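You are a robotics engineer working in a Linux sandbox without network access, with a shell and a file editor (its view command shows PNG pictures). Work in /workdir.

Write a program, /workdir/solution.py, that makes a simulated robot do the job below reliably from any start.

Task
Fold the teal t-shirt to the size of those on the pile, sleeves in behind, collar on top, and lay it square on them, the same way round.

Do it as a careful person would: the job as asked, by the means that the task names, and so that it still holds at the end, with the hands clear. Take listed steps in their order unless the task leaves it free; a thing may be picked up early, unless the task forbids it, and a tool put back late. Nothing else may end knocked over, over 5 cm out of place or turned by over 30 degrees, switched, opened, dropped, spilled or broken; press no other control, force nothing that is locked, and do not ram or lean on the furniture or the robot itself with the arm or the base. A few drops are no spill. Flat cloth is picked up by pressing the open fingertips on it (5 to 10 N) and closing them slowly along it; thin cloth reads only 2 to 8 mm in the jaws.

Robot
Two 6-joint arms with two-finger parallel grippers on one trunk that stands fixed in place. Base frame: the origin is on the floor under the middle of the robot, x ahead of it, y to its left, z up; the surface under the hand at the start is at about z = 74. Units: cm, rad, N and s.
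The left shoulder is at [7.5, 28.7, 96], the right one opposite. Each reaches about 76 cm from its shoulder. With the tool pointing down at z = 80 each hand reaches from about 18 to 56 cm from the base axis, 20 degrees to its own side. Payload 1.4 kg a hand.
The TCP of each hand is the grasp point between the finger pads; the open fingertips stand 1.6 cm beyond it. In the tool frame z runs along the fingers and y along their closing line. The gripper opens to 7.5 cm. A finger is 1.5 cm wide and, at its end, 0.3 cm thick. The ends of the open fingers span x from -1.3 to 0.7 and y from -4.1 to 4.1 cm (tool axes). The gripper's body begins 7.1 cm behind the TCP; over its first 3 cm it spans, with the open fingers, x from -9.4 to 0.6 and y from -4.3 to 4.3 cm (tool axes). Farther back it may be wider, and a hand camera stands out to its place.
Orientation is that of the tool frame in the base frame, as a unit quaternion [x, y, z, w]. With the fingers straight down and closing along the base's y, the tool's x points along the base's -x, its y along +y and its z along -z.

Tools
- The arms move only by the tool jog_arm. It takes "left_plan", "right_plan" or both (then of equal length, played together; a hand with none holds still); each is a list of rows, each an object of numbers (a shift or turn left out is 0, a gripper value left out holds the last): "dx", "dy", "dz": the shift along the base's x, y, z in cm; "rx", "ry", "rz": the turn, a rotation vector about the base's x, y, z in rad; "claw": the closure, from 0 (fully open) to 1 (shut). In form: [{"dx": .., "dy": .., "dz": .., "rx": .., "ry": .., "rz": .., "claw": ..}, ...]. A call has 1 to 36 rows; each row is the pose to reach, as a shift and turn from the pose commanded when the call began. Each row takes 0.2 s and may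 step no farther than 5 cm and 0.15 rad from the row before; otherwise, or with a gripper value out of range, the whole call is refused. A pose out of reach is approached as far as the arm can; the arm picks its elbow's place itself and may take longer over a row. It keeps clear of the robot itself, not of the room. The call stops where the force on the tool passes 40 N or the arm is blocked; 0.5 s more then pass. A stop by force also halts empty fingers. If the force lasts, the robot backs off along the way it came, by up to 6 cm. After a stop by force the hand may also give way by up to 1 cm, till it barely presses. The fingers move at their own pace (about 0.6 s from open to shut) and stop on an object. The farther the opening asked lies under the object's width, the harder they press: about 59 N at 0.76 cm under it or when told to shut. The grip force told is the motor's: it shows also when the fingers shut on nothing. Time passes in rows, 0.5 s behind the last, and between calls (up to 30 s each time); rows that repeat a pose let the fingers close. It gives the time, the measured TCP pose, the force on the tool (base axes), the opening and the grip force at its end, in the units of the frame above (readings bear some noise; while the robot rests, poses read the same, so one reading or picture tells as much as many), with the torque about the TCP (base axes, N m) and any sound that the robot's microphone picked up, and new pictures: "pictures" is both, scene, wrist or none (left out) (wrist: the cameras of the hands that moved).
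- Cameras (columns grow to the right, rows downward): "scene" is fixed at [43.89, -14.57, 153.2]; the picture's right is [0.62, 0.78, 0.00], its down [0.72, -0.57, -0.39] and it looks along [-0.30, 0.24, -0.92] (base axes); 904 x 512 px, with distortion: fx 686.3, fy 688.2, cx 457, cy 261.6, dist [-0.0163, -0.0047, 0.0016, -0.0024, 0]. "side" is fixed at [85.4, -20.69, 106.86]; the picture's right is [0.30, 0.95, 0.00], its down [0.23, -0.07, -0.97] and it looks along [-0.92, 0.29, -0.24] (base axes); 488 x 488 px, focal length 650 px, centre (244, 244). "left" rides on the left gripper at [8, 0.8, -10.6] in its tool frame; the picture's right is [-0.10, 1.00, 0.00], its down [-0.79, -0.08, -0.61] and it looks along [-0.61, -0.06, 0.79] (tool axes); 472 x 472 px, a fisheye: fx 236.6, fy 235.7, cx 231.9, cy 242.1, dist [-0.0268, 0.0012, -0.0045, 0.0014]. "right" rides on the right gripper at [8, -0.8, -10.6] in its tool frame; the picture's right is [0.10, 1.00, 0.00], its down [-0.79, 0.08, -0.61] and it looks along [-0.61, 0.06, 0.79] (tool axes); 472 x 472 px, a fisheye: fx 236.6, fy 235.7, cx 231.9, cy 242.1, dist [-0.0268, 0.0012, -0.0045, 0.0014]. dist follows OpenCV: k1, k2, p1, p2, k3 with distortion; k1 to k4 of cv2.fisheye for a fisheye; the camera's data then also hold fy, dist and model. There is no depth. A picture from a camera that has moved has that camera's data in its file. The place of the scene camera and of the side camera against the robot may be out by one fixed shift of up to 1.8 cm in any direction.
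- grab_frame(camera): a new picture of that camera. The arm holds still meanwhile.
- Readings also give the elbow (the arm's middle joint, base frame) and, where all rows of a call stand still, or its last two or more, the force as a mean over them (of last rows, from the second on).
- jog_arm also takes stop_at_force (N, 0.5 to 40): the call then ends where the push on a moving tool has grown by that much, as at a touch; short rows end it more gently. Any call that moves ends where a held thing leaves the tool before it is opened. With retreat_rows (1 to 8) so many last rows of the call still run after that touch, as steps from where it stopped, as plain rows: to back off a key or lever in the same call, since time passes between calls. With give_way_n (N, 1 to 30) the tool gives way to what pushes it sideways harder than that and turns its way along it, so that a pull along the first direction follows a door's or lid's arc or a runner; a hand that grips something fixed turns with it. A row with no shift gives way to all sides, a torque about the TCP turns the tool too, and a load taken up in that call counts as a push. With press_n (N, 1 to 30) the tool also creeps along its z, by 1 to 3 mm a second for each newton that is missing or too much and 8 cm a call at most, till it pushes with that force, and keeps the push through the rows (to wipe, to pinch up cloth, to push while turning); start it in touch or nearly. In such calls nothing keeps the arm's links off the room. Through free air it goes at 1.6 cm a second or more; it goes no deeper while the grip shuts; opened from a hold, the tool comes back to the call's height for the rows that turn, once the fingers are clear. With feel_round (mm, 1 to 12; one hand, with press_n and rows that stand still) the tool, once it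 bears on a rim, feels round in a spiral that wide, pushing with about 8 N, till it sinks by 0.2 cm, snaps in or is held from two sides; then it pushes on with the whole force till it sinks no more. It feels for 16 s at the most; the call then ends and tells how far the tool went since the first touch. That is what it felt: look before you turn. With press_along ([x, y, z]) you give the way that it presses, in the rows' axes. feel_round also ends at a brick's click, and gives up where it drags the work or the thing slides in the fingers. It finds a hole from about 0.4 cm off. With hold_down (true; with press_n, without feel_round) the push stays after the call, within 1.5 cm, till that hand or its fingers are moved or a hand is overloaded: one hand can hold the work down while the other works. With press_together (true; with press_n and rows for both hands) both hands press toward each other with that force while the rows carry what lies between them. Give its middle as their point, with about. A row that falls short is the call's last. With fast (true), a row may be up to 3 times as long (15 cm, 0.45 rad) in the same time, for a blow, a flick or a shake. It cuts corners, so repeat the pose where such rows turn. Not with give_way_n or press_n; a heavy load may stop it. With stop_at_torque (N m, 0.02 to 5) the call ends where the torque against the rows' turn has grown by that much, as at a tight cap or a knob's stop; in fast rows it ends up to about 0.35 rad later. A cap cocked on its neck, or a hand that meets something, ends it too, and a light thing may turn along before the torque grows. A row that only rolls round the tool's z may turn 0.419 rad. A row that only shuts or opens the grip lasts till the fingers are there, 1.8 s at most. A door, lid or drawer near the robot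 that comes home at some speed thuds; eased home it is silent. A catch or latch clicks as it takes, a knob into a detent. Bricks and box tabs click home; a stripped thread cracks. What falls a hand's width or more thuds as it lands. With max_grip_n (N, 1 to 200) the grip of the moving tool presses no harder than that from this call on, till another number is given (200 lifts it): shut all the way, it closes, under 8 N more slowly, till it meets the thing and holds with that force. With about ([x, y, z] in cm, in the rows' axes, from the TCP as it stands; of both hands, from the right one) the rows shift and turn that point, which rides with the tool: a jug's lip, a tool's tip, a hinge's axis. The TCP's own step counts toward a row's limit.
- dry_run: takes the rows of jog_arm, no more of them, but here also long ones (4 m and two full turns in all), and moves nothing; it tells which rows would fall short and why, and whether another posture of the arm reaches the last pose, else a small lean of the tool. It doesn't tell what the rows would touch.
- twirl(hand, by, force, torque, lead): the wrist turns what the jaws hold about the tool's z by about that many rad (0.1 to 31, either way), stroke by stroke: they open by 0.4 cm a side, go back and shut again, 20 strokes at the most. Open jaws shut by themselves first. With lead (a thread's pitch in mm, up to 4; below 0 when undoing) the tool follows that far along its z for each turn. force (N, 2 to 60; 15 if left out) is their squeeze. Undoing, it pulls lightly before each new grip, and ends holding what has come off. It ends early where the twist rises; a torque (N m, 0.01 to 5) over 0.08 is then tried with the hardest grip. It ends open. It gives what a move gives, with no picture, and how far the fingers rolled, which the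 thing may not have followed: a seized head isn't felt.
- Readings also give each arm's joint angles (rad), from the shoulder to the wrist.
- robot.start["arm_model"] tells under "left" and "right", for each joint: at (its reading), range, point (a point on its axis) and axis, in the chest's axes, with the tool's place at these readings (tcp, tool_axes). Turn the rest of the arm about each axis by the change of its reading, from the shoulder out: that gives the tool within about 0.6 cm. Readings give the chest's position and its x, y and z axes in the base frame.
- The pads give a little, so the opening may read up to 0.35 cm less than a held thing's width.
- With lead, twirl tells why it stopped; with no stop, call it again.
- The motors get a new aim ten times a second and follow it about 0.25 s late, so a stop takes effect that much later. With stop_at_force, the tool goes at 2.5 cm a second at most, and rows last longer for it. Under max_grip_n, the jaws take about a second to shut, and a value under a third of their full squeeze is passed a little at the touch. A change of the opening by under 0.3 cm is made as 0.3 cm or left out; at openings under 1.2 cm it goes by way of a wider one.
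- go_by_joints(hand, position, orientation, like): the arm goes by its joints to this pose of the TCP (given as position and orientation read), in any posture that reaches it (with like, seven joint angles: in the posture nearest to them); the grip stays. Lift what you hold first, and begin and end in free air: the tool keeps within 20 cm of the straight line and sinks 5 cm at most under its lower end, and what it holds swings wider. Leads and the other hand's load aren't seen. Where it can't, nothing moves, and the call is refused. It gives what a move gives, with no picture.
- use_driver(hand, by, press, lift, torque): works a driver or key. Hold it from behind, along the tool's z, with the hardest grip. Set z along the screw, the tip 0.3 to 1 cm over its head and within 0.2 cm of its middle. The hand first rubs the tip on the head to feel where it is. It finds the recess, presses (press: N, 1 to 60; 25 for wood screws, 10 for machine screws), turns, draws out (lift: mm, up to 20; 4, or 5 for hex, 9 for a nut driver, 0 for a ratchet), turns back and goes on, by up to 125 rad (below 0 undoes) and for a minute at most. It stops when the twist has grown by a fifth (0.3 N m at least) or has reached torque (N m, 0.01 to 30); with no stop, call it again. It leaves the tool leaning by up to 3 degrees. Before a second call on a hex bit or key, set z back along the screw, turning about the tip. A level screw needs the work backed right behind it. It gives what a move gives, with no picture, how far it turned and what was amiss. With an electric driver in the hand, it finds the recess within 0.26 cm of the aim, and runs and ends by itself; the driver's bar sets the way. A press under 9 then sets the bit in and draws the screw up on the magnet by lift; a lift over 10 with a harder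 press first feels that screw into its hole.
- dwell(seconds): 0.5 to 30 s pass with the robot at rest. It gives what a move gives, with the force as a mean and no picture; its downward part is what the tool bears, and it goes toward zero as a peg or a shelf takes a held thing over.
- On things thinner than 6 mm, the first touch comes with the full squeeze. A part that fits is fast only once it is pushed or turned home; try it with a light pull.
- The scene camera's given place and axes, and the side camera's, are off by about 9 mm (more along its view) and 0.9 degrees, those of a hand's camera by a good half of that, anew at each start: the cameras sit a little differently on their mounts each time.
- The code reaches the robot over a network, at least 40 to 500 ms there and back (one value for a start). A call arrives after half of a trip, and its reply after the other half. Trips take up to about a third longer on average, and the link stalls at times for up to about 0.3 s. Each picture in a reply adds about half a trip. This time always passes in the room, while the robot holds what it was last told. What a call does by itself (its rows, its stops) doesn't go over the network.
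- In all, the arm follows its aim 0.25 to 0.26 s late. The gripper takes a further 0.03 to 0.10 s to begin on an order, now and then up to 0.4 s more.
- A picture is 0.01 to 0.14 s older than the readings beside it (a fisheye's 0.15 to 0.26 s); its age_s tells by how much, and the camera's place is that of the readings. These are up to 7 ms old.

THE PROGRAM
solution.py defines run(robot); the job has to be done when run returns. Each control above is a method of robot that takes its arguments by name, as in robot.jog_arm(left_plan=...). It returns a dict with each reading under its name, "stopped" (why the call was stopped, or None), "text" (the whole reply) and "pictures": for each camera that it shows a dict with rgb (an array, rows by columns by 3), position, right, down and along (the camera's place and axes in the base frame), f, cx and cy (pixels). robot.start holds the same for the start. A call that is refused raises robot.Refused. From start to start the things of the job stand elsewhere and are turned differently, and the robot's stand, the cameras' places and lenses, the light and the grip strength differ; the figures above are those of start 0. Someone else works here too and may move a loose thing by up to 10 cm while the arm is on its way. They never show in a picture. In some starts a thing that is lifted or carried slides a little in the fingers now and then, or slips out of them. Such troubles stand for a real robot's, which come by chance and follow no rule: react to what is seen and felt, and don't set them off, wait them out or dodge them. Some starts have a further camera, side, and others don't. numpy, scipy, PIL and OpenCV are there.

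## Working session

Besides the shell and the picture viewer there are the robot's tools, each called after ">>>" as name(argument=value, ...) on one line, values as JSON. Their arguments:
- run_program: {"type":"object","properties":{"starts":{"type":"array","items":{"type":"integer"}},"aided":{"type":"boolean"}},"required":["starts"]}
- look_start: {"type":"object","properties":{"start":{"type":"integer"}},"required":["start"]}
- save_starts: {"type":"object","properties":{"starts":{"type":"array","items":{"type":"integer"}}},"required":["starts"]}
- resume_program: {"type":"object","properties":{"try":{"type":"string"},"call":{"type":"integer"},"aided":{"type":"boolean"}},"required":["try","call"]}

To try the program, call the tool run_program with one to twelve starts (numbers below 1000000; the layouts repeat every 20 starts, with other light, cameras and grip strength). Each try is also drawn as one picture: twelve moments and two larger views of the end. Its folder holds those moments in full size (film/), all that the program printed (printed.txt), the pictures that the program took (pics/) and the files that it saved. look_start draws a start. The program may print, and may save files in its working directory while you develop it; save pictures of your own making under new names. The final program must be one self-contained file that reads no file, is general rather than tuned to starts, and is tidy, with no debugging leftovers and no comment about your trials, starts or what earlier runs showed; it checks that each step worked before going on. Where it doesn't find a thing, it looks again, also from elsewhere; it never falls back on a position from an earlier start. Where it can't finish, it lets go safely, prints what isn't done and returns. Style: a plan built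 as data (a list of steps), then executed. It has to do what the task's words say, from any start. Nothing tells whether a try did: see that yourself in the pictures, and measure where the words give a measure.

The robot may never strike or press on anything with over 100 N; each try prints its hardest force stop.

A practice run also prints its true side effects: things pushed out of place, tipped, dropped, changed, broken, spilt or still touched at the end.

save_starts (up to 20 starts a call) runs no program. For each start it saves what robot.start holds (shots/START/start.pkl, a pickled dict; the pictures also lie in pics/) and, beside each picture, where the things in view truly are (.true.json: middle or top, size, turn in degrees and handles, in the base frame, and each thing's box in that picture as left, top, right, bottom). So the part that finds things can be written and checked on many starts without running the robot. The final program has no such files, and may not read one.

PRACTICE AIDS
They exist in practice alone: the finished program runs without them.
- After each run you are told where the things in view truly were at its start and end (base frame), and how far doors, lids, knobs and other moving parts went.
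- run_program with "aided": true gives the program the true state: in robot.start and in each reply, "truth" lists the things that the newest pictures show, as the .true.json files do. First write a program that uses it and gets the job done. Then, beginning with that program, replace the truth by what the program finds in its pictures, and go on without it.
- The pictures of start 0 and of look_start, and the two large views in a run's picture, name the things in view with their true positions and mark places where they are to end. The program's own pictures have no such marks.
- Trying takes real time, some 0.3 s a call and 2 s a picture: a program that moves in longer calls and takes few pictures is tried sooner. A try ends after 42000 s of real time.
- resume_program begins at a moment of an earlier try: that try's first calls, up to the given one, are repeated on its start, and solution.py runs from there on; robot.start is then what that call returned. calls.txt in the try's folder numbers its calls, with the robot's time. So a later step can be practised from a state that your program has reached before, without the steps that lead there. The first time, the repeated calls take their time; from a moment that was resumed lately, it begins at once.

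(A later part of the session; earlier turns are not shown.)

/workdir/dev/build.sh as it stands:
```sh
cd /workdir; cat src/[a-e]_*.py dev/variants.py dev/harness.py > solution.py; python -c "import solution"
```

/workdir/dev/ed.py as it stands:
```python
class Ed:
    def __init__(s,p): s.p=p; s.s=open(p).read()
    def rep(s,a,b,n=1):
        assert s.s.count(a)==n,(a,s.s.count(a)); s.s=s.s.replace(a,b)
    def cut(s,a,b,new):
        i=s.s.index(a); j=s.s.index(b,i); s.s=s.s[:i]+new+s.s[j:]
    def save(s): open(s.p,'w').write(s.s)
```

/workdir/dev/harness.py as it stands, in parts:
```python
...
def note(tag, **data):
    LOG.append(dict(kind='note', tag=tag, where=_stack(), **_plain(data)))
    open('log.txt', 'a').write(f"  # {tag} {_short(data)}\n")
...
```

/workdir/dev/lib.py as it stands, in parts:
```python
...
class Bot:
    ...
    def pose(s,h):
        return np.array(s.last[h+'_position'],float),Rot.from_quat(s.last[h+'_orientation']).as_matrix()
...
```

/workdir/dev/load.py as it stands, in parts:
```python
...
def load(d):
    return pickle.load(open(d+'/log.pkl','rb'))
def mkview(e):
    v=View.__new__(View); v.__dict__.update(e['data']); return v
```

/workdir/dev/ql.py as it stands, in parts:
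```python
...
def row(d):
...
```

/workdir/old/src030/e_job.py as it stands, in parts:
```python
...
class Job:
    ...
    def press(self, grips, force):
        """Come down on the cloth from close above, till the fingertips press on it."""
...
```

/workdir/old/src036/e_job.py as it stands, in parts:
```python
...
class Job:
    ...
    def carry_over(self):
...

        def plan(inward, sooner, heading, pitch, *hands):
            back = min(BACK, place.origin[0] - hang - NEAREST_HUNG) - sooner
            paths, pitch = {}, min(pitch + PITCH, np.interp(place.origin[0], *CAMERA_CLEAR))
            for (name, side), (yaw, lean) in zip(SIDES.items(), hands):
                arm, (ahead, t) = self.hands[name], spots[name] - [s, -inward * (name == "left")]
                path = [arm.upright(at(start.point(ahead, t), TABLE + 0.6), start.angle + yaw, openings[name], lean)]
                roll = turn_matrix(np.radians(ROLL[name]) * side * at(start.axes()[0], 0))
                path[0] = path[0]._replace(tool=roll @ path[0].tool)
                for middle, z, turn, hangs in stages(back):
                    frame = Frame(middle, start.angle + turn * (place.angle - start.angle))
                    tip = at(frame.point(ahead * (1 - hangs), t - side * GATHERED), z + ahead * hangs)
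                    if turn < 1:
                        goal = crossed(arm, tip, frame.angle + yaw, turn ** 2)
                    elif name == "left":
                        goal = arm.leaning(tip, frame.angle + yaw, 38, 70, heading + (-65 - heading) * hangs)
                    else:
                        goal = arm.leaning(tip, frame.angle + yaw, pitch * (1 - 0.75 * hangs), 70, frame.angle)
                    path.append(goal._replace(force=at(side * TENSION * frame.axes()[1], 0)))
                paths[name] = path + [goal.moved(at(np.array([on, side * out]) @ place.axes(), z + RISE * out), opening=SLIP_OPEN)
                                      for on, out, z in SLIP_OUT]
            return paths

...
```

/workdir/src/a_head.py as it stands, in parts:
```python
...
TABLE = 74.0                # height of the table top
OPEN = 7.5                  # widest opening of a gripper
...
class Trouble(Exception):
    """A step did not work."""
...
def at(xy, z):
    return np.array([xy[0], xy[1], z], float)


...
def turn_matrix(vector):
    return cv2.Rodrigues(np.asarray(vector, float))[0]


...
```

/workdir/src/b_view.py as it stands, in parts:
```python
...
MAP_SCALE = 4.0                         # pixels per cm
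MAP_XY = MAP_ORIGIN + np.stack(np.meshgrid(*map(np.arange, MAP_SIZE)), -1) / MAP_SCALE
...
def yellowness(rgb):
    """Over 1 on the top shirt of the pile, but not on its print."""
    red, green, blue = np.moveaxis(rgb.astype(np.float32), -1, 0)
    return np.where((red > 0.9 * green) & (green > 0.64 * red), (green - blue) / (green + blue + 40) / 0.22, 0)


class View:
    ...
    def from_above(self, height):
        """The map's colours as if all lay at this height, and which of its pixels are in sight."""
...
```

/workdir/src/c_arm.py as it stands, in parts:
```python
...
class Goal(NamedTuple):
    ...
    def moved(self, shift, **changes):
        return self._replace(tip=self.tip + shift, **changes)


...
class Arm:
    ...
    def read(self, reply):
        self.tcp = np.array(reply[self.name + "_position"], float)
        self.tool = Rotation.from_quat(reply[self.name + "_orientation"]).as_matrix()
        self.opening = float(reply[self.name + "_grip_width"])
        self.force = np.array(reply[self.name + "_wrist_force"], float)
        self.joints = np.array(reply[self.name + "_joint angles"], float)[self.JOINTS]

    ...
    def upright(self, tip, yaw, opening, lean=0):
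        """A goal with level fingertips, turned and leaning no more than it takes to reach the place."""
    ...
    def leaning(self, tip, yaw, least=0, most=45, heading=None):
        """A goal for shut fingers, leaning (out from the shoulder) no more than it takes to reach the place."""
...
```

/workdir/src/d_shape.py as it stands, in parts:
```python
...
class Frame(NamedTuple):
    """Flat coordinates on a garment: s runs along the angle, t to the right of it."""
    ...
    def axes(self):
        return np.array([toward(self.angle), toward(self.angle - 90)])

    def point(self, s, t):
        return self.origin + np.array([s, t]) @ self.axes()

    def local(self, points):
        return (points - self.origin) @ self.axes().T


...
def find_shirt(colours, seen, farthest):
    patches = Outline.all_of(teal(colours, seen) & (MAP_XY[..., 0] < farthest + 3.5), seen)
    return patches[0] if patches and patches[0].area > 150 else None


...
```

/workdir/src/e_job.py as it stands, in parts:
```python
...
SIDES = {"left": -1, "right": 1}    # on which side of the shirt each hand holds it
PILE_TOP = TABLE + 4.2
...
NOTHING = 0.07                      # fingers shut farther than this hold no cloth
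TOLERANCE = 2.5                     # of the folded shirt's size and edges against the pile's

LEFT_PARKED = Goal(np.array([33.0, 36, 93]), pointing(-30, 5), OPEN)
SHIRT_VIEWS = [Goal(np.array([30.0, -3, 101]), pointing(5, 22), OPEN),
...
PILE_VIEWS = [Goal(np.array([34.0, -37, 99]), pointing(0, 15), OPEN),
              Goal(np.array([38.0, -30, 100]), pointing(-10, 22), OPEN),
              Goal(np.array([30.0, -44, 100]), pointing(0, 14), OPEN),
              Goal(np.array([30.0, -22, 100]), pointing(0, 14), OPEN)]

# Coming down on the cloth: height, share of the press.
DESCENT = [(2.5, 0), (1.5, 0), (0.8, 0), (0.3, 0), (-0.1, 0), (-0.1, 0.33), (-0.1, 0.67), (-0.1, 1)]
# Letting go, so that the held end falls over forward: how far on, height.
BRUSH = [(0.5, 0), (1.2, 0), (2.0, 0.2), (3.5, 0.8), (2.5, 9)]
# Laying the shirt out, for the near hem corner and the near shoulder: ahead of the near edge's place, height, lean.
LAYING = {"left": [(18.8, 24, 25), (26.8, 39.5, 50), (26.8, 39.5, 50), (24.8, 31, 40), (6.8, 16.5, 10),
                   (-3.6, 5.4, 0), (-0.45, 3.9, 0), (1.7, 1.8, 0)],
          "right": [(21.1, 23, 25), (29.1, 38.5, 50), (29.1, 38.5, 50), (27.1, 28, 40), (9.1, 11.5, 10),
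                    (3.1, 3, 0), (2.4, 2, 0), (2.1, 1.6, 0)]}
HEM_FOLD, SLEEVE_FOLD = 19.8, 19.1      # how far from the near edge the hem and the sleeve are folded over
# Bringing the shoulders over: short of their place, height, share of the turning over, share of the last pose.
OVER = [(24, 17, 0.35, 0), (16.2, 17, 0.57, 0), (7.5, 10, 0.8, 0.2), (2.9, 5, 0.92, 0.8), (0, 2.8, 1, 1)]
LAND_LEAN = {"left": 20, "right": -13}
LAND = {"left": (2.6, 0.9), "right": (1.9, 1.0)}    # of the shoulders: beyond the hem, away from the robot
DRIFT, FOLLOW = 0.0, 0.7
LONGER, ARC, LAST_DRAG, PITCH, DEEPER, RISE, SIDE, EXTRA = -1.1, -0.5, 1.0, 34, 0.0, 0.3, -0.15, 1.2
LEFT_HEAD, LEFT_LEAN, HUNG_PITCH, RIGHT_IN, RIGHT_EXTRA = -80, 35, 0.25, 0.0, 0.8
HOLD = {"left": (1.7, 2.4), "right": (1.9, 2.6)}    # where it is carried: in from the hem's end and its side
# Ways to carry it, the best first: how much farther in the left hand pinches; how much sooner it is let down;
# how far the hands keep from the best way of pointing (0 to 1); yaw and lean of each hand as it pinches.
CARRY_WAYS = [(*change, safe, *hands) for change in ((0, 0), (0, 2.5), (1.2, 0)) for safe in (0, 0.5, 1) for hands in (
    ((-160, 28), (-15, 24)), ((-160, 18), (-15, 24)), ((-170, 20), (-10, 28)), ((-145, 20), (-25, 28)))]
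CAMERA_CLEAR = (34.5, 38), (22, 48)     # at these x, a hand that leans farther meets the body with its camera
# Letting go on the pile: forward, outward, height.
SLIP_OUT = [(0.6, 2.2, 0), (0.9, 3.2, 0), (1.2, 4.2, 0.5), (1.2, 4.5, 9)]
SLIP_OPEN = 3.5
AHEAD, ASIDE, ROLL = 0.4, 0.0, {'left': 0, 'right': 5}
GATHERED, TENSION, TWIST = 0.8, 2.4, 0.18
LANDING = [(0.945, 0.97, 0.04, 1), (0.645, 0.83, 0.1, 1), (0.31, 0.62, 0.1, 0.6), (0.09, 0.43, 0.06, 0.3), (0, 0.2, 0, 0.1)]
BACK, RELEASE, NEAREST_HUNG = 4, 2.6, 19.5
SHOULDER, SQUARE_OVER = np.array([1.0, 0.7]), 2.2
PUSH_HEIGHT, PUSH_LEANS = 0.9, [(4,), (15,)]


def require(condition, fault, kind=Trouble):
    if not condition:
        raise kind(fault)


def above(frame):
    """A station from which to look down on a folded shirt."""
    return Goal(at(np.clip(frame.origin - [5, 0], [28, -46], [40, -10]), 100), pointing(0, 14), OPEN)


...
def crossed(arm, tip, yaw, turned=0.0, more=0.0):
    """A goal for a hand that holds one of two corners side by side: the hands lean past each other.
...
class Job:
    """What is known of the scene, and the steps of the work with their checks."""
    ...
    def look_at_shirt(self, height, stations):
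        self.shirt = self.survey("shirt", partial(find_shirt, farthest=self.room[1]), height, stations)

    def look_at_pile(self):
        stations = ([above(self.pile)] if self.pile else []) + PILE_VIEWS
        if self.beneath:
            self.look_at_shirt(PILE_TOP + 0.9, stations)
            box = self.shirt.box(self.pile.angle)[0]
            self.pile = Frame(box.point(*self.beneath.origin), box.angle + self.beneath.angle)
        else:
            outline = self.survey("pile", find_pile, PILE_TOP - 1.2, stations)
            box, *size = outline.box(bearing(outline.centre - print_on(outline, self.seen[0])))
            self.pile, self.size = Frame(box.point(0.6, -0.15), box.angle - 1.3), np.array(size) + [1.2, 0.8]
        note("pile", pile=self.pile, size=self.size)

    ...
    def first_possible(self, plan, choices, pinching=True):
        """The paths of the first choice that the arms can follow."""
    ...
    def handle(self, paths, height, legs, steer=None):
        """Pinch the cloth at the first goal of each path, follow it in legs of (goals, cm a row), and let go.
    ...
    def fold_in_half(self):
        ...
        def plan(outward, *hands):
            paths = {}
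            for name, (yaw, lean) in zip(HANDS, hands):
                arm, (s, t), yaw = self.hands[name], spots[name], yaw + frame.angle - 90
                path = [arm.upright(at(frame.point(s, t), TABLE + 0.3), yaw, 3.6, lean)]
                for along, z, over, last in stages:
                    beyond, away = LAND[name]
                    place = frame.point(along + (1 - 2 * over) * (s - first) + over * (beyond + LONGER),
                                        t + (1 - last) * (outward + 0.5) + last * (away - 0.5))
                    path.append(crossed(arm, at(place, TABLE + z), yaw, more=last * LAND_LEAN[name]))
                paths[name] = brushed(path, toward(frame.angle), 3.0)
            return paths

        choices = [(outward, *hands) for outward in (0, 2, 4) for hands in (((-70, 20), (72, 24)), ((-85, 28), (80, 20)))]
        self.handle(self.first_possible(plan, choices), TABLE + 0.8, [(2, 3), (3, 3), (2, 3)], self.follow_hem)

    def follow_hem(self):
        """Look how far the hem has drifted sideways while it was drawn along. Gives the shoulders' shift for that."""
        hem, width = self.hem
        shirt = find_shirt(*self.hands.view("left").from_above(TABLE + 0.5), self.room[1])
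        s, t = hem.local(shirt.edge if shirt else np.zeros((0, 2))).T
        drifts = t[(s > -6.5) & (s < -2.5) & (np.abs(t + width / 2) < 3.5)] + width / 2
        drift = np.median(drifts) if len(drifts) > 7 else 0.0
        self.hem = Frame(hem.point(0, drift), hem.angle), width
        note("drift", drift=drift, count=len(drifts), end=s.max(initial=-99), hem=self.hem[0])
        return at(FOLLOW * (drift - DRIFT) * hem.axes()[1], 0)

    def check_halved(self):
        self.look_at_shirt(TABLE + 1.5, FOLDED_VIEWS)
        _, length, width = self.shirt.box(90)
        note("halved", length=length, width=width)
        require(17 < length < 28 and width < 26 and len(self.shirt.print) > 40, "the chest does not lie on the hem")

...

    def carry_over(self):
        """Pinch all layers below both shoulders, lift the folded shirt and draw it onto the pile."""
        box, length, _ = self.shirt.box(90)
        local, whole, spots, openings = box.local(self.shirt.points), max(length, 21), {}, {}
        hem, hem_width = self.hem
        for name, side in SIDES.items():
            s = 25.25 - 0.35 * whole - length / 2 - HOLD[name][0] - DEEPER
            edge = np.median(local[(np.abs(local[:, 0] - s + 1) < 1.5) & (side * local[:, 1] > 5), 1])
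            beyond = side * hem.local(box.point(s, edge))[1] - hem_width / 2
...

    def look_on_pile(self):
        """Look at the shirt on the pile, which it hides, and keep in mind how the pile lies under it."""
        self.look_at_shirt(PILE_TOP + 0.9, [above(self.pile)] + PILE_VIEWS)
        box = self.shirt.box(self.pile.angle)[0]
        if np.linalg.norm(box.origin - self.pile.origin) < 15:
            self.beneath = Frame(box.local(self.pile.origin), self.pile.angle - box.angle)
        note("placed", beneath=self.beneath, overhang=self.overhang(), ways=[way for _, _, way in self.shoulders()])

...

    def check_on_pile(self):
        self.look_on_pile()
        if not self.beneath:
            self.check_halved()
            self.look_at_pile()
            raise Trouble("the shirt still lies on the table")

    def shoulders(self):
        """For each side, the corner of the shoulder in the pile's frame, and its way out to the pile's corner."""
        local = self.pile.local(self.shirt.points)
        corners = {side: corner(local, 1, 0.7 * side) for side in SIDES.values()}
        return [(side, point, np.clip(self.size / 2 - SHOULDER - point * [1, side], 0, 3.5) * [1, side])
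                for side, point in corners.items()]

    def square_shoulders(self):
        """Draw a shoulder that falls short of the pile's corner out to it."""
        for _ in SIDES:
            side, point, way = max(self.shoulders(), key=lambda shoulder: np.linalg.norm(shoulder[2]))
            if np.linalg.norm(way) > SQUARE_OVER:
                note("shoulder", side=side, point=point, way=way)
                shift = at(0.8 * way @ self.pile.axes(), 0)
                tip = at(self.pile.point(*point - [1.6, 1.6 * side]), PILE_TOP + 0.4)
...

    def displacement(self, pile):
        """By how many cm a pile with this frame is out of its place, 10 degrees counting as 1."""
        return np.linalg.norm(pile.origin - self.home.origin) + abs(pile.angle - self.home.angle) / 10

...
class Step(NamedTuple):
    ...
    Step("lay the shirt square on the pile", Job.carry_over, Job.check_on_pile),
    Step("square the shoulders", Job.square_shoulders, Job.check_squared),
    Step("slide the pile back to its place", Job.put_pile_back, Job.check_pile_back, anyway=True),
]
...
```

```bash
cd /workdir; cat dev/p16.py | head -20; python dev/p16.py 036 037 2>&1 | tail -32 | cut -c1-200
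```

```text
exec(open('dev/load.py').read())
def dims(t,ang):
    F=Frame(np.array(t['centre'][:2]),ang); c=F.local(np.array(t['corners'])[:,:2]); c=np.array([corner(c,a,b) for a,b in((1,-1),(1,1),(-1,1),(-1,-1))])
    F=Frame(c[2:].mean(0)@F.axes()+F.origin,ang-bearing((c[:2].mean(0)-c[2:].mean(0))))
    c=F.local(np.array(t['corners'])[:,:2]); c=np.array([corner(c,a,b) for a,b in((1,-1),(1,1),(-1,1),(-1,-1))])
    n=F.local(np.array(t['neck'][:2])); h=F.local(np.array(t['own_corners'])[:2,:2])
    return np.array([c[0,0]-c[3,0],c[1,0]-c[2,0],n[0],n[1],h[:,0].mean(),c[1,1]-c[0,1],c[2,1]-c[3,1]])
R=[]
for run in sys.argv[1:]:
  for d in sorted(glob.glob(f'runs/{run}_*'),key=lambda d:int(d.split('start')[-1])):
    if not os.path.exists(d+'/log.pkl'): continue
    L=load(d); tr=lambda i: next(thing(x['reply'].get('truth')) for x in L[:i][::-1] if 'reply' in x and thing(x['reply'].get('truth')))
    ix=lambda tag:[i for i,e in enumerate(L) if e.get('tag')==tag]
    if not ix('carry') or not ix('strip') or not ix('laid'): continue
    S=L[ix('strip')[-1]]; H=L[ix('half')[-1]]; A=dims(tr(ix('carry')[0]),90); F=Frame(*H['frame']); ts=tr(ix('strip')[-1]); nk=F.local(np.array(ts['neck'][:2]))
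    fl=L[ix('flat')[0]]; F0=Frame(*fl['frame']); nk0=F0.local(np.array(tr(ix('flat')[0])['neck'][:2]))
    flop=len(ix('halved'))>1
    R.append([int(run),int(d[-4:]),*fl['cuff'],*nk0,S['widths'][0],S['widths'][-1],*nk,*H['spots']['left'],*H['spots']['right'],flop,*A])
R=np.array(R); names='run n cs ct n0s n0t w7 w39 ns nt ls lt rs rt flop L R neck off hem wf wb'.split()
print(names)
['run', 'n', 'cs', 'ct', 'n0s', 'n0t', 'w7', 'w39', 'ns', 'nt', 'ls', 'lt', 'rs', 'rt', 'flop', 'L', 'R', 'neck', 'off', 'hem', 'wf', 'wb']
37 6637 [ 9.2 32.4  1.3  9.7 18.2 18.5  0.9 10.1  2.5  1.1  1.9 16.8  0.  22.4 22.8 23.3  1.4 16.4 16.8 18.8]
36 6291 [10.2 33.1  1.8  8.2 18.3 19.2  1.4  9.4  3.   0.9  2.1 17.5  0.  22.1 22.5 22.9  1.4 16.8 17.7 18.9]
36 6356 [10.5 27.9  1.6  9.1 18.4 18.9  1.   9.6  3.   0.5  2.3 16.9  1.  21.4 24.1 22.6  2.8 15.4 15.5 19.7]
36 6243 [ 9.8 32.6  1.8  8.  18.5 19.2  1.1  9.   2.6  1.1  2.1 17.4  0.  21.4 22.5 22.4  0.8 16.7 18.5 18.6]
36 6422 [10.3 33.2  1.6  8.1 18.5 19.   1.4  8.8  2.9  0.6  2.6 17.7  0.  20.9 21.8 22.1  0.4 16.7 18.6 20. ]
37 6525 [11.7 32.7  1.6  9.4 18.5 18.6  1.3 10.   2.5  1.   2.6 17.7  0.  22.3 21.9 23.   0.8 16.5 18.1 18.6]
37 6480 [10.5 33.1  1.7  8.6 18.6 18.2  1.  10.1  2.7  0.9  2.1 17.8  0.  21.2 21.6 22.2  1.2 16.8 17.9 18.9]
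36 6378 [10.7 33.9  2.   9.2 18.6 18.7  1.3  9.8  2.8  0.9  2.1 17.8  0.  22.5 22.8 23.5  0.2 15.1 18.1 18.9]
36 6267 [10.4 28.4  1.8  8.4 18.7 18.7  1.6  9.   3.2  0.5  2.5 17.1  1.  21.3 21.6 22.6  1.4 16.5 18.5 18.8]
37 6590 [10.8 34.1  1.4  9.8 18.7 19.2  1.1 10.8  2.8  1.2  2.  17.4  0.  22.2 22.4 22.8  1.2 16.6 17.5 18.9]
37 6615 [10.7 32.9  1.6  8.5 18.8 19.5  1.   9.8  2.5  1.2  2.3 17.9  0.  21.7 21.7 22.5  1.1 17.2 18.2 20.1]
37 6504 [ 9.6 32.8  1.5  8.6 18.8 19.5  1.1  9.3  3.3  0.4  2.4 18.   0.  21.3 21.5 22.4  0.8 16.4 18.7 19.6]
36 6334 [10.7 32.9  1.4  9.3 18.8 18.5  0.9  9.8  2.6  1.4  2.6 18.   0.  22.8 22.5 23.5  0.5 15.8 18.6 18.5]
36 6313 [11.  33.5  1.7  8.9 18.8 18.3  1.  10.8  2.3  1.4  2.5 17.9  0.  23.  23.  24.   1.6 15.4 18.1 19.1]
37 6674 [10.5 32.7  1.6  9.3 18.9 19.5  0.9 10.   2.8  0.7  2.4 17.6  0.  21.3 21.2 22.3  0.6 15.6 18.5 20.1]
36 6401 [10.4 32.8  1.5  8.9 19.  18.8  1.1  9.4  3.1  0.8  2.1 18.2  0.  22.4 22.8 23.4  0.4 15.8 18.8 19. ]
37 6546 [11.5 33.4  1.5 10.  19.1 19.8  1.2 10.5  2.7  1.1  2.1 17.7  0.  21.5 22.6 22.5  1.3 16.7 18.5 19.8]
36 6472 [11.1 32.6  1.5  9.7 19.2 19.8  1.1 10.2  2.6  0.9  2.  17.8  0.  21.6 22.4 22.7  0.6 16.4 18.5 19.7]
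37 6569 [ 9.8 34.3  1.7  9.7 19.5 19.2  1.1 10.7  3.5  1.8  2.3 18.6  1.  21.4 22.5 22.8  0.5 16.6 18.6 20. ]
37 6696 [ 9.  27.7  1.3  9.9 19.5 18.5  1.1 10.   3.4  0.6  2.1 17.2  1.  20.9 21.8 22.3  1.3 16.3 17.4 18.8]
36 6448 [11.  32.   1.2  9.8 19.5 18.3  1.  10.2  2.7  0.9  2.7 18.1  1.  21.7 22.3 22.9  1.4 16.  18.7 19.1]
37 6651 [10.3 33.3  1.8  8.9 19.7 19.7  1.4  9.7  3.   1.1  2.5 18.5  0.  22.4 22.  23.2  0.2 16.3 19.2 19. ]
36 6399 [11.5 33.   0.9  9.7 19.8 19.4  1.  10.3  2.9  0.9  2.7 18.9  0.  21.4 21.5 22.6  0.9 16.2 19.6 20. ]
37 6719 [10.8 33.3  1.9  9.3 20.  19.2  1.7  9.9  2.9  0.9  2.9 19.3  1.  21.1 20.9 21.9  0.3 16.8 19.9 19.9]
flop {'cs': -0.2, 'ct': -0.6, 'n0s': 0.0, 'n0t': 0.2, 'w7': 0.4, 'w39': -0.2, 'ns': 0.2, 'nt': 0.0, 'ls': 0.5, 'lt': -0.1, 'rs': 0.3, 'rt': 0.0, 'flop': 1.0, 'L': -0.4, 'R': -0.0, 'neck': -0.3, 'off':
off {'cs': -0.0, 'ct': -0.6, 'n0s': -0.2, 'n0t': 0.0, 'w7': -0.4, 'w39': -0.3, 'ns': -0.3, 'nt': 0.1, 'ls': -0.1, 'lt': -0.2, 'rs': -0.2, 'rt': -0.6, 'flop': 0.3, 'L': -0.1, 'R': 0.5, 'neck': -0.0, 'o
wf {'cs': 0.3, 'ct': 0.5, 'n0s': 0.0, 'n0t': -0.0, 'w7': 0.7, 'w39': 0.3, 'ns': 0.4, 'nt': -0.1, 'ls': 0.1, 'lt': 0.1, 'rs': 0.6, 'rt': 0.8, 'flop': -0.1, 'L': -0.1, 'R': -0.7, 'neck': -0.1, 'off': -0
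neck {'cs': 0.1, 'ct': 0.2, 'n0s': -0.0, 'n0t': 0.1, 'w7': -0.2, 'w39': -0.4, 'ns': -0.2, 'nt': 0.3, 'ls': -0.3, 'lt': 0.4, 'rs': -0.1, 'rt': -0.1, 'flop': -0.3, 'L': 0.9, 'R': 0.6, 'neck': 1.0, 'off'
w7 {'cs': 0.2, 'ct': 0.1, 'n0s': -0.2, 'n0t': 0.5, 'w7': 1.0, 'w39': 0.3, 'ns': 0.2, 'nt': 0.3, 'ls': 0.3, 'lt': 0.2, 'rs': 0.5, 'rt': 0.8, 'flop': 0.4, 'L': -0.2, 'R': -0.4, 'neck': -0.2, 'off': -0.4
[  36.5  6480.42   10.49   32.44    1.56    9.13   18.93   19.      1.14    9.89    2.85    0.94    2.33   17.82    0.25   21.77   22.2    22.77    0.96   16.3    18.27   19.28] [  0.5  139.94   0.66 
```

```bash
cd /workdir; mkdir -p old/src037; cp src/* old/src037/; python - <<'E'
exec(open('dev/ed.py').read()); e=Ed('src/e_job.py')
e.cut("# Coming down on the cloth: height","def require(",'''# Coming down on the cloth: height, share of the press.
DESCENT = [(2.5, 0), (1.5, 0), (0.8, 0), (0.3, 0), (-0.1, 0), (-0.1, 0.33), (-0.1, 0.67), (-0.1, 1)]
# Letting go, so that the held end falls over forward: how far on, height.
BRUSH = [(0.5, 0), (1.2, 0), (2.0, 0.2), (3.5, 0.8), (2.5, 9)]

# Laying the shirt out, for the near hem corner and the near shoulder: ahead of the near edge's place, height, lean.
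LAYING = {"left": [(18.8, 24, 25), (26.8, 39.5, 50), (26.8, 39.5, 50), (24.8, 31, 40), (6.8, 16.5, 10),
                   (-3.6, 5.4, 0), (-0.45, 3.9, 0), (1.7, 1.8, 0)],
          "right": [(21.1, 23, 25), (29.1, 38.5, 50), (29.1, 38.5, 50), (27.1, 28, 40), (9.1, 11.5, 10),
                    (3.1, 3, 0), (2.4, 2, 0), (2.1, 1.6, 0)]}
HEM_FOLD, SLEEVE_FOLD = 19.6, 19.1      # how far from the near edge the hem and the sleeve are folded over

# Bringing the shoulders over: short of their place, height, share of the turning over, share of the last pose.
OVER = [(24, 17, 0.35, 0), (16.2, 17, 0.57, 0), (7.5, 10, 0.8, 0.2), (2.9, 5, 0.92, 0.8), (0, 2.8, 1, 1)]
# The last pose of each hand: beyond the hem, away from the robot, more lean.
SHOULDERS_DOWN = {"left": (1.5, 0.4, 20), "right": (0.8, 0.5, -13)}
# Ways to do it, the best first: how far out the hands swing; yaw and lean of each hand as it pinches.
HALVING_WAYS = [(outward, *hands) for outward in (0, 2, 4) for hands in (((-70, 20), (72, 24)), ((-85, 28), (80, 20)))]

# Pushing the pile: height of the fingertips, and the leans to try.
PUSH_HEIGHT, PUSH_LEANS = 0.9, [(4,), (15,)]

# Pinching the halved shirt, so that the outer finger scoops up the hidden hem: in from the hem's end,
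# in from its side, how much the opening exceeds twice that, roll of the hand.
HOLD = {"left": (1.7, 2.5, 1.8, 0), "right": (1.9, 2.25, 0.8, 5)}
GATHERED, TENSION = 0.8, 2.5            # cm that a pinch takes from the shirt's width; N that keep it taut
# How the hands point as they lay it down: heading and least lean of the left; share of its lean that the
# right keeps while the shirt hangs. The first leaves the shirt smoothest, the last leaves the arms most room.
POINTINGS = [(-82, 29, 0.4), (-70, 34, 0.3), (-58, 38, 0.25)]
RIGHT_LEAN = (34.5, 37), (22, 34)       # at these x; leaning more, the hand meets the body with its camera
# Ways to carry it, the best first: how much farther in the left hand pinches; how far the shirt is drawn
# over the pile; how the hands point there; yaw and lean of each hand as it pinches.
CARRY_WAYS = [(*way, *aims, *hands) for way in ((0, 4), (0, 1.5), (1.2, 4)) for aims in POINTINGS for hands in (
    ((-160, 28), (-15, 24)), ((-160, 18), (-15, 24)), ((-170, 20), (-10, 28)), ((-145, 20), (-25, 28)))]
NEAREST_HUNG = 19.5                     # least x at which the shirt hangs clear of the body
# Letting it down: share of the way still to go, height as a share of what hangs, how far it still hangs.
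LANDING = [(0.945, 0.95, 1), (0.645, 0.78, 1), (0.31, 0.57, 0.6), (0.09, 0.40, 0.3), (0, 0.2, 0.1)]
# Letting go on the pile: forward, outward, height.
SLIP_OUT = [(0.6, 2.2, 0.65), (0.9, 3.2, 0.95), (1.2, 4.2, 1.75), (1.2, 4.5, 10)]


''')
e.rep("""                    beyond, away = LAND[name]
                    place = frame.point(along + (1 - 2 * over) * (s - first) + over * (beyond + LONGER),
                                        t + (1 - last) * (outward + 0.5) + last * (away - 0.5))
                    path.append(crossed(arm, at(place, TABLE + z), yaw, more=last * LAND_LEAN[name]))
""","""                    beyond, away, more = SHOULDERS_DOWN[name]
                    place = frame.point(along + (1 - 2 * over) * (s - first) + over * beyond,
                                        t + (1 - last) * (outward + 0.5) + last * away)
                    path.append(crossed(arm, at(place, TABLE + z), yaw, more=last * more))
""")
e.rep("""        choices = [(outward, *hands) for outward in (0, 2, 4) for hands in (((-70, 20), (72, 24)), ((-85, 28), (80, 20)))]
        self.handle(self.first_possible(plan, choices), TABLE""","""        self.handle(self.first_possible(plan, HALVING_WAYS), TABLE""")
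e.rep("at(FOLLOW * (drift - DRIFT) * hem.axes()[1], 0)","at(0.7 * drift * hem.axes()[1], 0)")
e.cut("    def carry_over(self):","    def look_on_pile(self):",'''    def holds(self, box, length):
        """For each hand, the place in the halved shirt's frame at which to pinch all its layers, and the opening."""
        local, (hem, hem_width), spots, openings = box.local(self.shirt.points), self.hem, {}, {}
        hem_end = 17.2 - 0.35 * (max(length, 21) - 23) - length / 2     # a longer chest leaves less for the hem
        for name, side in SIDES.items():
            from_end, from_side, spare, _ = HOLD[name]
            s = hem_end - from_end
            edge = np.median(local[(np.abs(local[:, 0] - s + 1) < 1.5) & (side * local[:, 1] > 5), 1])
            beyond_hem = side * hem.local(box.point(s, edge))[1] - hem_width / 2
            inside = np.clip(from_side + beyond_hem, from_side - 0.3, 4.4)
            spots[name], openings[name] = np.array([s, edge - side * inside]), min(2 * inside + spare, OPEN)
        return spots, openings

    def carry_over(self):
        """Pinch all layers below both shoulders, lift the folded shirt and draw it onto the pile."""
        box, length, _ = self.shirt.box(90)
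        spots, openings = self.holds(box, length)
        s = np.mean([spot[0] for spot in spots.values()])
        hang, start, turned = s + length / 2, Frame(box.point(s, 0), box.angle), self.pile.angle - 14
        place = Frame(self.pile.point(hang - max(length, 21) / 2 + AHEAD, ASIDE + SKEW * turned),
                      self.pile.angle + TWIST * turned - TWIST0)     # the leaning left hand swings the shirt to the right
        note("carry", place=place, hang=hang, openings=openings, box=box, length=length, width=_, spots=spots, pile=self.pile)

        def stages(drawn):
            """The hands' middle, their height, the share of the turn to the pile's way, how far the shirt hangs."""
            lifted, down = start.point(-0.6 * hang, 0), place.point(-1, 0)
            hung = place.point(-hang - drawn + max(NEAREST_HUNG + hang + 4 - place.origin[0], 0), 0)
            return [(start.point(-0.5, 0), TABLE + 6, 0, 0), (start.point(-0.3 * hang, 0), TABLE + 0.75 * hang, 0, 0.3),
                    (lifted, TABLE + hang + 3, 0.1, 0.6),
                    *((lifted + part * (hung - lifted), PILE_TOP + hang + 3.2, turn, 1)
                      for part, turn in ((0.3, 0.45), (0.65, 0.85), (1, 1))),
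                    *((down + part * (hung - down), PILE_TOP + high * hang, 1, hangs) for part, high, hangs in LANDING),
                    (place.origin, PILE_TOP + 2.6, 1, 0)]

        def plan(inward, drawn, heading, least, share, *hands):
            paths, pitch = {}, np.interp(place.origin[0], *RIGHT_LEAN)
            for (name, side), (yaw, lean) in zip(SIDES.items(), hands):
                arm, (ahead, t) = self.hands[name], spots[name] - [s, -inward * (name == "left")]
                grip = arm.upright(at(start.point(ahead, t), TABLE + 0.6), start.angle + yaw, openings[name], lean)
                roll = turn_matrix(np.radians(HOLD[name][3]) * side * at(start.axes()[0], 0))
                path = [grip._replace(tool=roll @ grip.tool)]
                for middle, z, turn, hangs in stages(drawn):
                    frame = Frame(middle, start.angle + turn * (place.angle - start.angle))
                    tip = at(frame.point(ahead * (1 - hangs), t - side * GATHERED), z + ahead * hangs)
                    if turn < 1:
                        goal = crossed(arm, tip, frame.angle + yaw, turn ** 2)
                    elif name == "left":
                        goal = arm.leaning(tip, frame.angle + yaw, least + (38 - least) * hangs, 70,
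                                           frame.angle + heading + min(-75 - heading, 0) * hangs)
                    else:
                        goal = arm.leaning(tip, frame.angle + yaw, pitch * (1 - (1 - share) * hangs), 70, frame.angle)
                    path.append(goal._replace(force=at(side * TENSION * frame.axes()[1], 0)))
                paths[name] = path + [goal.moved(at(np.array([on, side * out]) @ place.axes(), z), opening=3.5)
                                      for on, out, z in SLIP_OUT]
            return paths

        self.handle(self.first_possible(plan, CARRY_WAYS), TABLE + 1.5, [(3, 3)] * 4)

''')
e.cut("    def look_on_pile(self):","    def displacement(self",'''    def check_on_pile(self):
        """The shirt hides the pile: keep in mind how the pile lies under it, and measure it against that."""
        self.look_at_shirt(PILE_TOP + 1.3, [above(self.pile)] + PILE_VIEWS)
        box, length, width = self.shirt.box(self.pile.angle)
        if np.linalg.norm(box.origin - self.pile.origin) > 15:
            self.check_halved()
            self.look_at_pile()
            raise Trouble("the shirt still lies on the table")
        self.beneath = Frame(box.local(self.pile.origin), self.pile.angle - box.angle)
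        low, high = np.percentile(self.pile.local(self.shirt.points), [3, 97], axis=0)
        overhang = np.array([-low, high]) - self.size / 2
        bare = (yellowness(self.seen[0]) > 1) & ~self.shirt.mask & (np.abs(box.local(MAP_XY)) < 22).all(-1)
        note("placed", beneath=self.beneath, overhang=overhang, size=(length, width), fill=self.shirt.area / length / width, bare=bare.sum() / MAP_SCALE ** 2, print=len(self.shirt.print))
        for holds, fault in ((np.abs(overhang).max() < TOLERANCE, "its edges are off the pile's"),
                             (np.abs(self.size - [length, width]).max() < TOLERANCE, "it has not the pile's size"),
                             (self.shirt.area > 0.88 * length * width, "it is not square"),
                             (bare.sum() < 90 * MAP_SCALE ** 2, "it does not cover the pile"),
                             (len(self.shirt.print) > 40, "its chest is not on top")):
            require(holds, fault, PastMending)

''')
e.rep("""    Step("square the shoulders", Job.square_shoulders, Job.check_squared),
""","")
e.rep("self.look_at_shirt(PILE_TOP + 0.9, stations)","self.look_at_shirt(PILE_TOP + 1.3, stations)")
e.rep("NEAREST_HUNG = 19.5 ","AHEAD, ASIDE, SKEW, TWIST, TWIST0 = 0.5, 0.1, 0.03, 0.12, 6.0\nNEAREST_HUNG = 19.5 ")
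e.save()
E
cat > dev/variants.py <<'E'
V = dict(film=())
def variant(number): return {}
E
sh dev/build.sh; python dev/fake.py 6484 900 | tail -12; grep -n "look_on_pile\|overhang\|shoulders()" src/e_job.py | cut -c1-120
```

```text
Not done: lay the shirt square on the pile (its chest is not on top).
t': [0.26, -0.0, 0.02]}
56 grab_frame check_on_pile/look_at_shirt/survey/view t=106.7 real=9 stop=None
  # placed {'beneath': [[1.17, 0.04], -2.0], 'overhang': [[0.36, -1.07], [-2.09, -0.95]], 'size': [19.81, 15.74], 'fill': 0.99, 'bare': 2.25, 'print': 0}
  # trouble {'text': 'Traceback (most recent call last):\n  File "/workdir/solution.py", line 1192, in fault_in\n    action(job)\n    ~~~~~~^^^^^\n  File "/workdir/solution.py", line 1152, in check_on_pile\n    require(holds, fault, PastMending)\n    ~~~~~~~^^^^^^^^^^^^^^^^^^^^^^^^^^^\n  File "/workdir/solution.py", line 693, in require\n    raise kind(fault)\nsolution.PastMending: its chest is not on top\n'}
57 jog_arm clear_hands/move/jog t=108.1 real=9 stop=None | l n=3 p=[33.0, 36.11, 94.6] F=[0, 0, 9] w=7.5 g=0 | r n=3 p=[32.8, -30.05, 101.58] F=[0, 0, 9] w=7.5 g=0
  # miss {'left': [0.04, 0.01, -0.0], 'right': [0.22, -0.0, 0.0]}

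516:        overhang = np.array([-low, high]) - self.size / 2
518:        note("placed", beneath=self.beneath, overhang=overhang, size=(length, width), fill=self.shirt.area / length 
519:        for holds, fault in ((np.abs(overhang).max() < TOLERANCE, "its edges are off the pile's"),
```

```bash
cd /workdir; python - <<'E'
exec(open('dev/ed.py').read()); e=Ed('src/e_job.py')
e.rep("""        def stages(drawn):""","""        def stages(sooner):""")
e.rep("""            lifted, down = start.point(-0.6 * hang, 0), place.point(-1, 0)
            hung = place.point(-hang - drawn + max(NEAREST_HUNG + hang + 4 - place.origin[0], 0), 0)
""","""            drawn = min(DRAWN, place.origin[0] - hang - NEAREST_HUNG) - sooner
            lifted, hung, down = start.point(-0.6 * hang, 0), place.point(-hang - drawn, 0), place.point(-1, 0)
""")
e.rep("def plan(inward, drawn, heading","def plan(inward, sooner, heading")
e.rep("in stages(drawn):","in stages(sooner):")
e.rep("for way in ((0, 4), (0, 1.5), (1.2, 4))","for way in ((0, 0), (0, 2.5), (1.2, 0))")
e.rep("""how far the shirt is drawn
# over the pile; how""","""how much sooner the shirt
# is let down; how""")
e.rep("NEAREST_HUNG = 19.5                     # least x at which the shirt hangs clear of the body","DRAWN, NEAREST_HUNG = 4, 19.5           # how far it is drawn over the pile; least x where it hangs clear of the body")
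e.rep("RIGHT_LEAN = (34.5, 37), (22, 34)      ","RIGHT_LEAN = (34.5, 36.2), (22, 34)    ")
e.save()
E
sh dev/build.sh; cat > dev/ck.py <<'E'
exec(open('dev/load.py').read())
exec(open('dev/ql.py').read().split("if __name__")[0].split('\n',1)[1])
for run in sys.argv[1:]:
  for d in sorted(glob.glob(f'runs/{run}_*')):
    L=load(d); I=[i for i,e in enumerate(L) if e['kind']=='view' and 'check_on_pile' in e['where']]
    if not I: continue
    p=[e for e in L[:I[0]] if e.get('tag')=='pile'][-1]; P=Frame(*p['pile']); size=np.array(p['size'])
    col,seen=mkview(L[I[0]]).from_above(PILE_TOP+1.3); o=find_shirt(col,seen,99); box,l,w=o.box(P.angle)
    lo,hi=np.percentile(P.local(o.points),[3,97],axis=0); ov=np.array([-lo,hi])-size/2
    bare=(yellowness(col)>1)&~o.mask&(np.abs(box.local(MAP_XY))<22).all(-1); n,q,x=row(d)
    print(n,ov.ravel(),'size',np.array([l,w])-size,'fill %.2f bare %3.0f print %d hid %.2f ang %4.1f | rough %.1f worst %.1f'%(o.area/l/w,bare.sum()/16,len(o.print),o.hidden,box.angle-P.angle,q['rough'],q['worst']))
E
python dev/ck.py 036 037
```

```text
6243 [ 0.6  0.1 -1.6  2.1] size [-0.9  1. ] fill 0.93 bare 110 print 79 hid 0.00 ang  4.0 | rough 7.5 worst 3.1
6267 [ 0.8  0.9 -1.5  0.5] size [-0.8  1.3] fill 0.95 bare  10 print 81 hid 0.00 ang -1.0 | rough 3.9 worst 1.9
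6291 [ 0.7  0.5 -1.6  1.4] size [-0.8  0.7] fill 0.94 bare  18 print 80 hid 0.00 ang  5.0 | rough 4.4 worst 2.8
6313 [ 1.2  0.1 -1.4  1.3] size [-0.3  0.9] fill 0.95 bare  64 print 88 hid 0.00 ang  3.0 | rough 1.9 worst 2.5
6334 [ 0.7  0.7 -1.6  1.6] size [-0.8  0.9] fill 0.91 bare  88 print 80 hid 0.00 ang  6.0 | rough 8.0 worst 2.9
6356 [-0.3  1.  -1.3 -0.3] size [-1.4  0.2] fill 0.87 bare  73 print 87 hid 0.00 ang  2.0 | rough 10.7 worst 5.2
6378 [ 0.   1.3 -1.2  0.3] size [-1.3  1.1] fill 0.92 bare  69 print 81 hid 0.00 ang  2.0 | rough 5.9 worst 1.7
6399 [ 4.6  0.6 -1.5  3.2] size [3.1 2.6] fill 0.84 bare  54 print 83 hid 0.00 ang  5.0 | rough 12.0 worst 5.1
6401 [ 1.3  1.  -2.3  1.1] size [-1.1  1.2] fill 0.95 bare  20 print 81 hid 0.00 ang  4.0 | rough 3.8 worst 3.1
6422 [ 0.1  1.1 -1.9  0.4] size [-2.1  1.5] fill 0.94 bare  86 print 81 hid 0.00 ang -2.0 | rough 5.3 worst 3.0
6448 [ 5.2 -0.7 -1.6  2.2] size [3.5 1.3] fill 0.85 bare   3 print 92 hid 0.00 ang  1.0 | rough 13.6 worst 5.7
6472 [ 0.3  0.9 -1.4  0.8] size [-1.5  1.7] fill 0.96 bare  55 print 87 hid 0.00 ang -3.0 | rough 2.8 worst 1.3
6480 [-0.4  0.7 -1.   1. ] size [-1.4  1. ] fill 0.96 bare  58 print 89 hid 0.00 ang  3.0 | rough 2.3 worst 1.6
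6504 [-0.3  0.6 -1.5  1. ] size [-1.9  1.4] fill 0.95 bare  27 print 86 hid 0.00 ang  1.0 | rough 2.9 worst 2.9
6525 [ 0.5  0.5 -1.5  0.1] size [-1.2  0.4] fill 0.94 bare  27 print 81 hid 0.00 ang -2.0 | rough 3.9 worst 2.4
6546 [ 0.4  0.5 -1.4  1.2] size [-1.1  1.7] fill 0.96 bare  57 print 87 hid 0.00 ang  0.0 | rough 2.4 worst 1.6
6569 [-0.3  0.6 -1.2  1.3] size [-1.7  1.7] fill 0.95 bare  63 print 89 hid 0.00 ang  1.0 | rough 3.9 worst 1.9
6590 [ 0.1  0.6 -1.   0.8] size [-1.3  1.3] fill 0.95 bare  48 print 88 hid 0.00 ang -3.0 | rough 2.5 worst 1.8
6615 [-0.1  2.  -1.5 -0.4] size [-1.9  1.3] fill 0.95 bare  19 print 88 hid 0.00 ang -3.0 | rough 2.7 worst 2.7
6637 [ 0.2  0.5 -1.5  0.1] size [-1.4  0.5] fill 0.93 bare  41 print 88 hid 0.00 ang  0.0 | rough 3.1 worst 1.7
6651 [ 0.6  0.9 -1.   1.2] size [-0.4  1.7] fill 0.95 bare  35 print 85 hid 0.00 ang  2.0 | rough 2.5 worst 2.3
6674 [ 0.5  1.8 -1.5 -0.8] size [-1.1  0.9] fill 0.95 bare  37 print 85 hid 0.00 ang  0.0 | rough 3.7 worst 2.6
6696 [ 4.  -0.6 -1.7  1.9] size [2.4 0.3] fill 0.87 bare  38 print 85 hid 0.00 ang  5.0 | rough 22.2 worst 2.7
6719 [-0.2  1.8 -1.   0.7] size [-1.4  2. ] fill 0.95 bare  66 print 92 hid 0.00 ang  5.0 | rough 3.7 worst 2.1
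```

```bash
cd /workdir; python - <<'E'
exec(open('dev/ed.py').read()); e=Ed('src/e_job.py')
e.cut("        low, high = np.percentile(self.pile.local(self.shirt.points), [3, 97], axis=0)","    def displacement(self",'''        due = self.size + BULGE
        low, high = np.percentile(self.pile.local(self.shirt.points), [3, 97], axis=0)
        bare = (yellowness(self.seen[0]) > 1) & ~self.shirt.mask & (np.abs(box.local(MAP_XY)) < 20).all(-1)
        note("placed", beneath=self.beneath, overhang=np.array([-low, high]) - due / 2, size=[length, width] - due, fill=self.shirt.area / length / width, bare=cv2.erode(np.uint8(bare), np.ones((17, 17))).sum())
        for holds, fault in ((np.abs([-low, high] - due / 2).max() < TOLERANCE, "its edges are off the pile's"),
                             (np.abs([length, width] - due).max() < TOLERANCE, "it has not the pile's size"),
                             (self.shirt.area > 0.9 * length * width, "it is not square"),
                             (not cv2.erode(np.uint8(bare), np.ones((17, 17))).any(), "it does not cover the pile"),
                             (len(self.shirt.print) > 40, "its chest is not on top")):
            require(holds, fault, PastMending)

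''')
e.rep("TOLERANCE = 2.5                     # of the folded shirt's size and edges against the pile's\n",
"TOLERANCE = 2.5                     # of the folded shirt's size and edges against the pile's\nBULGE = np.array([-0.8, 0.6])       # how much longer and wider than it is the soft, folded shirt looks\n")
e.save()
s=open('dev/ck.py').read().replace("<22","<20").replace("bare.sum()/16","cv2.erode(np.uint8(bare),np.ones((17,17))).sum()")
open('dev/ck.py','w').write(s)
E
sh dev/build.sh; python dev/ck.py 035 036 037 | awk '{for(i=1;i<=NF;i++) if($i=="bare") printf "%s:%s ", $1,$(i+1)}'; python dev/fake.py 6484 300 | tail -5 | cut -c1-200; python - <<'E'
print([6720+20*k+l for k,l in enumerate([1,2,3,7,8,12,13,18,16,19,14,11])])
E
```

```text
6000:0 6021:0 6042:0 6064:0 6085:0 6106:0 6128:0 6149:0 6170:0 6192:0 6215:0 6237:0 6243:0 6267:0 6291:0 6313:0 6334:0 6356:0 6378:0 6399:0 6401:0 6422:0 6448:0 6472:0 6480:0 6504:0 6525:0 6546:0 6569:0 6590:0 6615:0 6637:0 6651:0 6674:0 6696:0 6719:0 Not done: lay the shirt square on the pile (it has not the pile's size).
se kind(fault)\nsolution.PastMending: it has not the pile\'s size\n'}
57 jog_arm clear_hands/move/jog t=108.1 real=8 stop=None | l n=3 p=[33.0, 36.11, 94.6] F=[0, 0, 9] w=7.5 g=0 | r n=3 p=[32.8, -30.05, 101.58] F=[0, 0, 9] w=7.5 g=0
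  # miss {'left': [0.04, 0.01, -0.0], 'right': [0.22, -0.0, 0.0]}

[6721, 6742, 6763, 6787, 6808, 6832, 6853, 6878, 6896, 6919, 6934, 6951]
```

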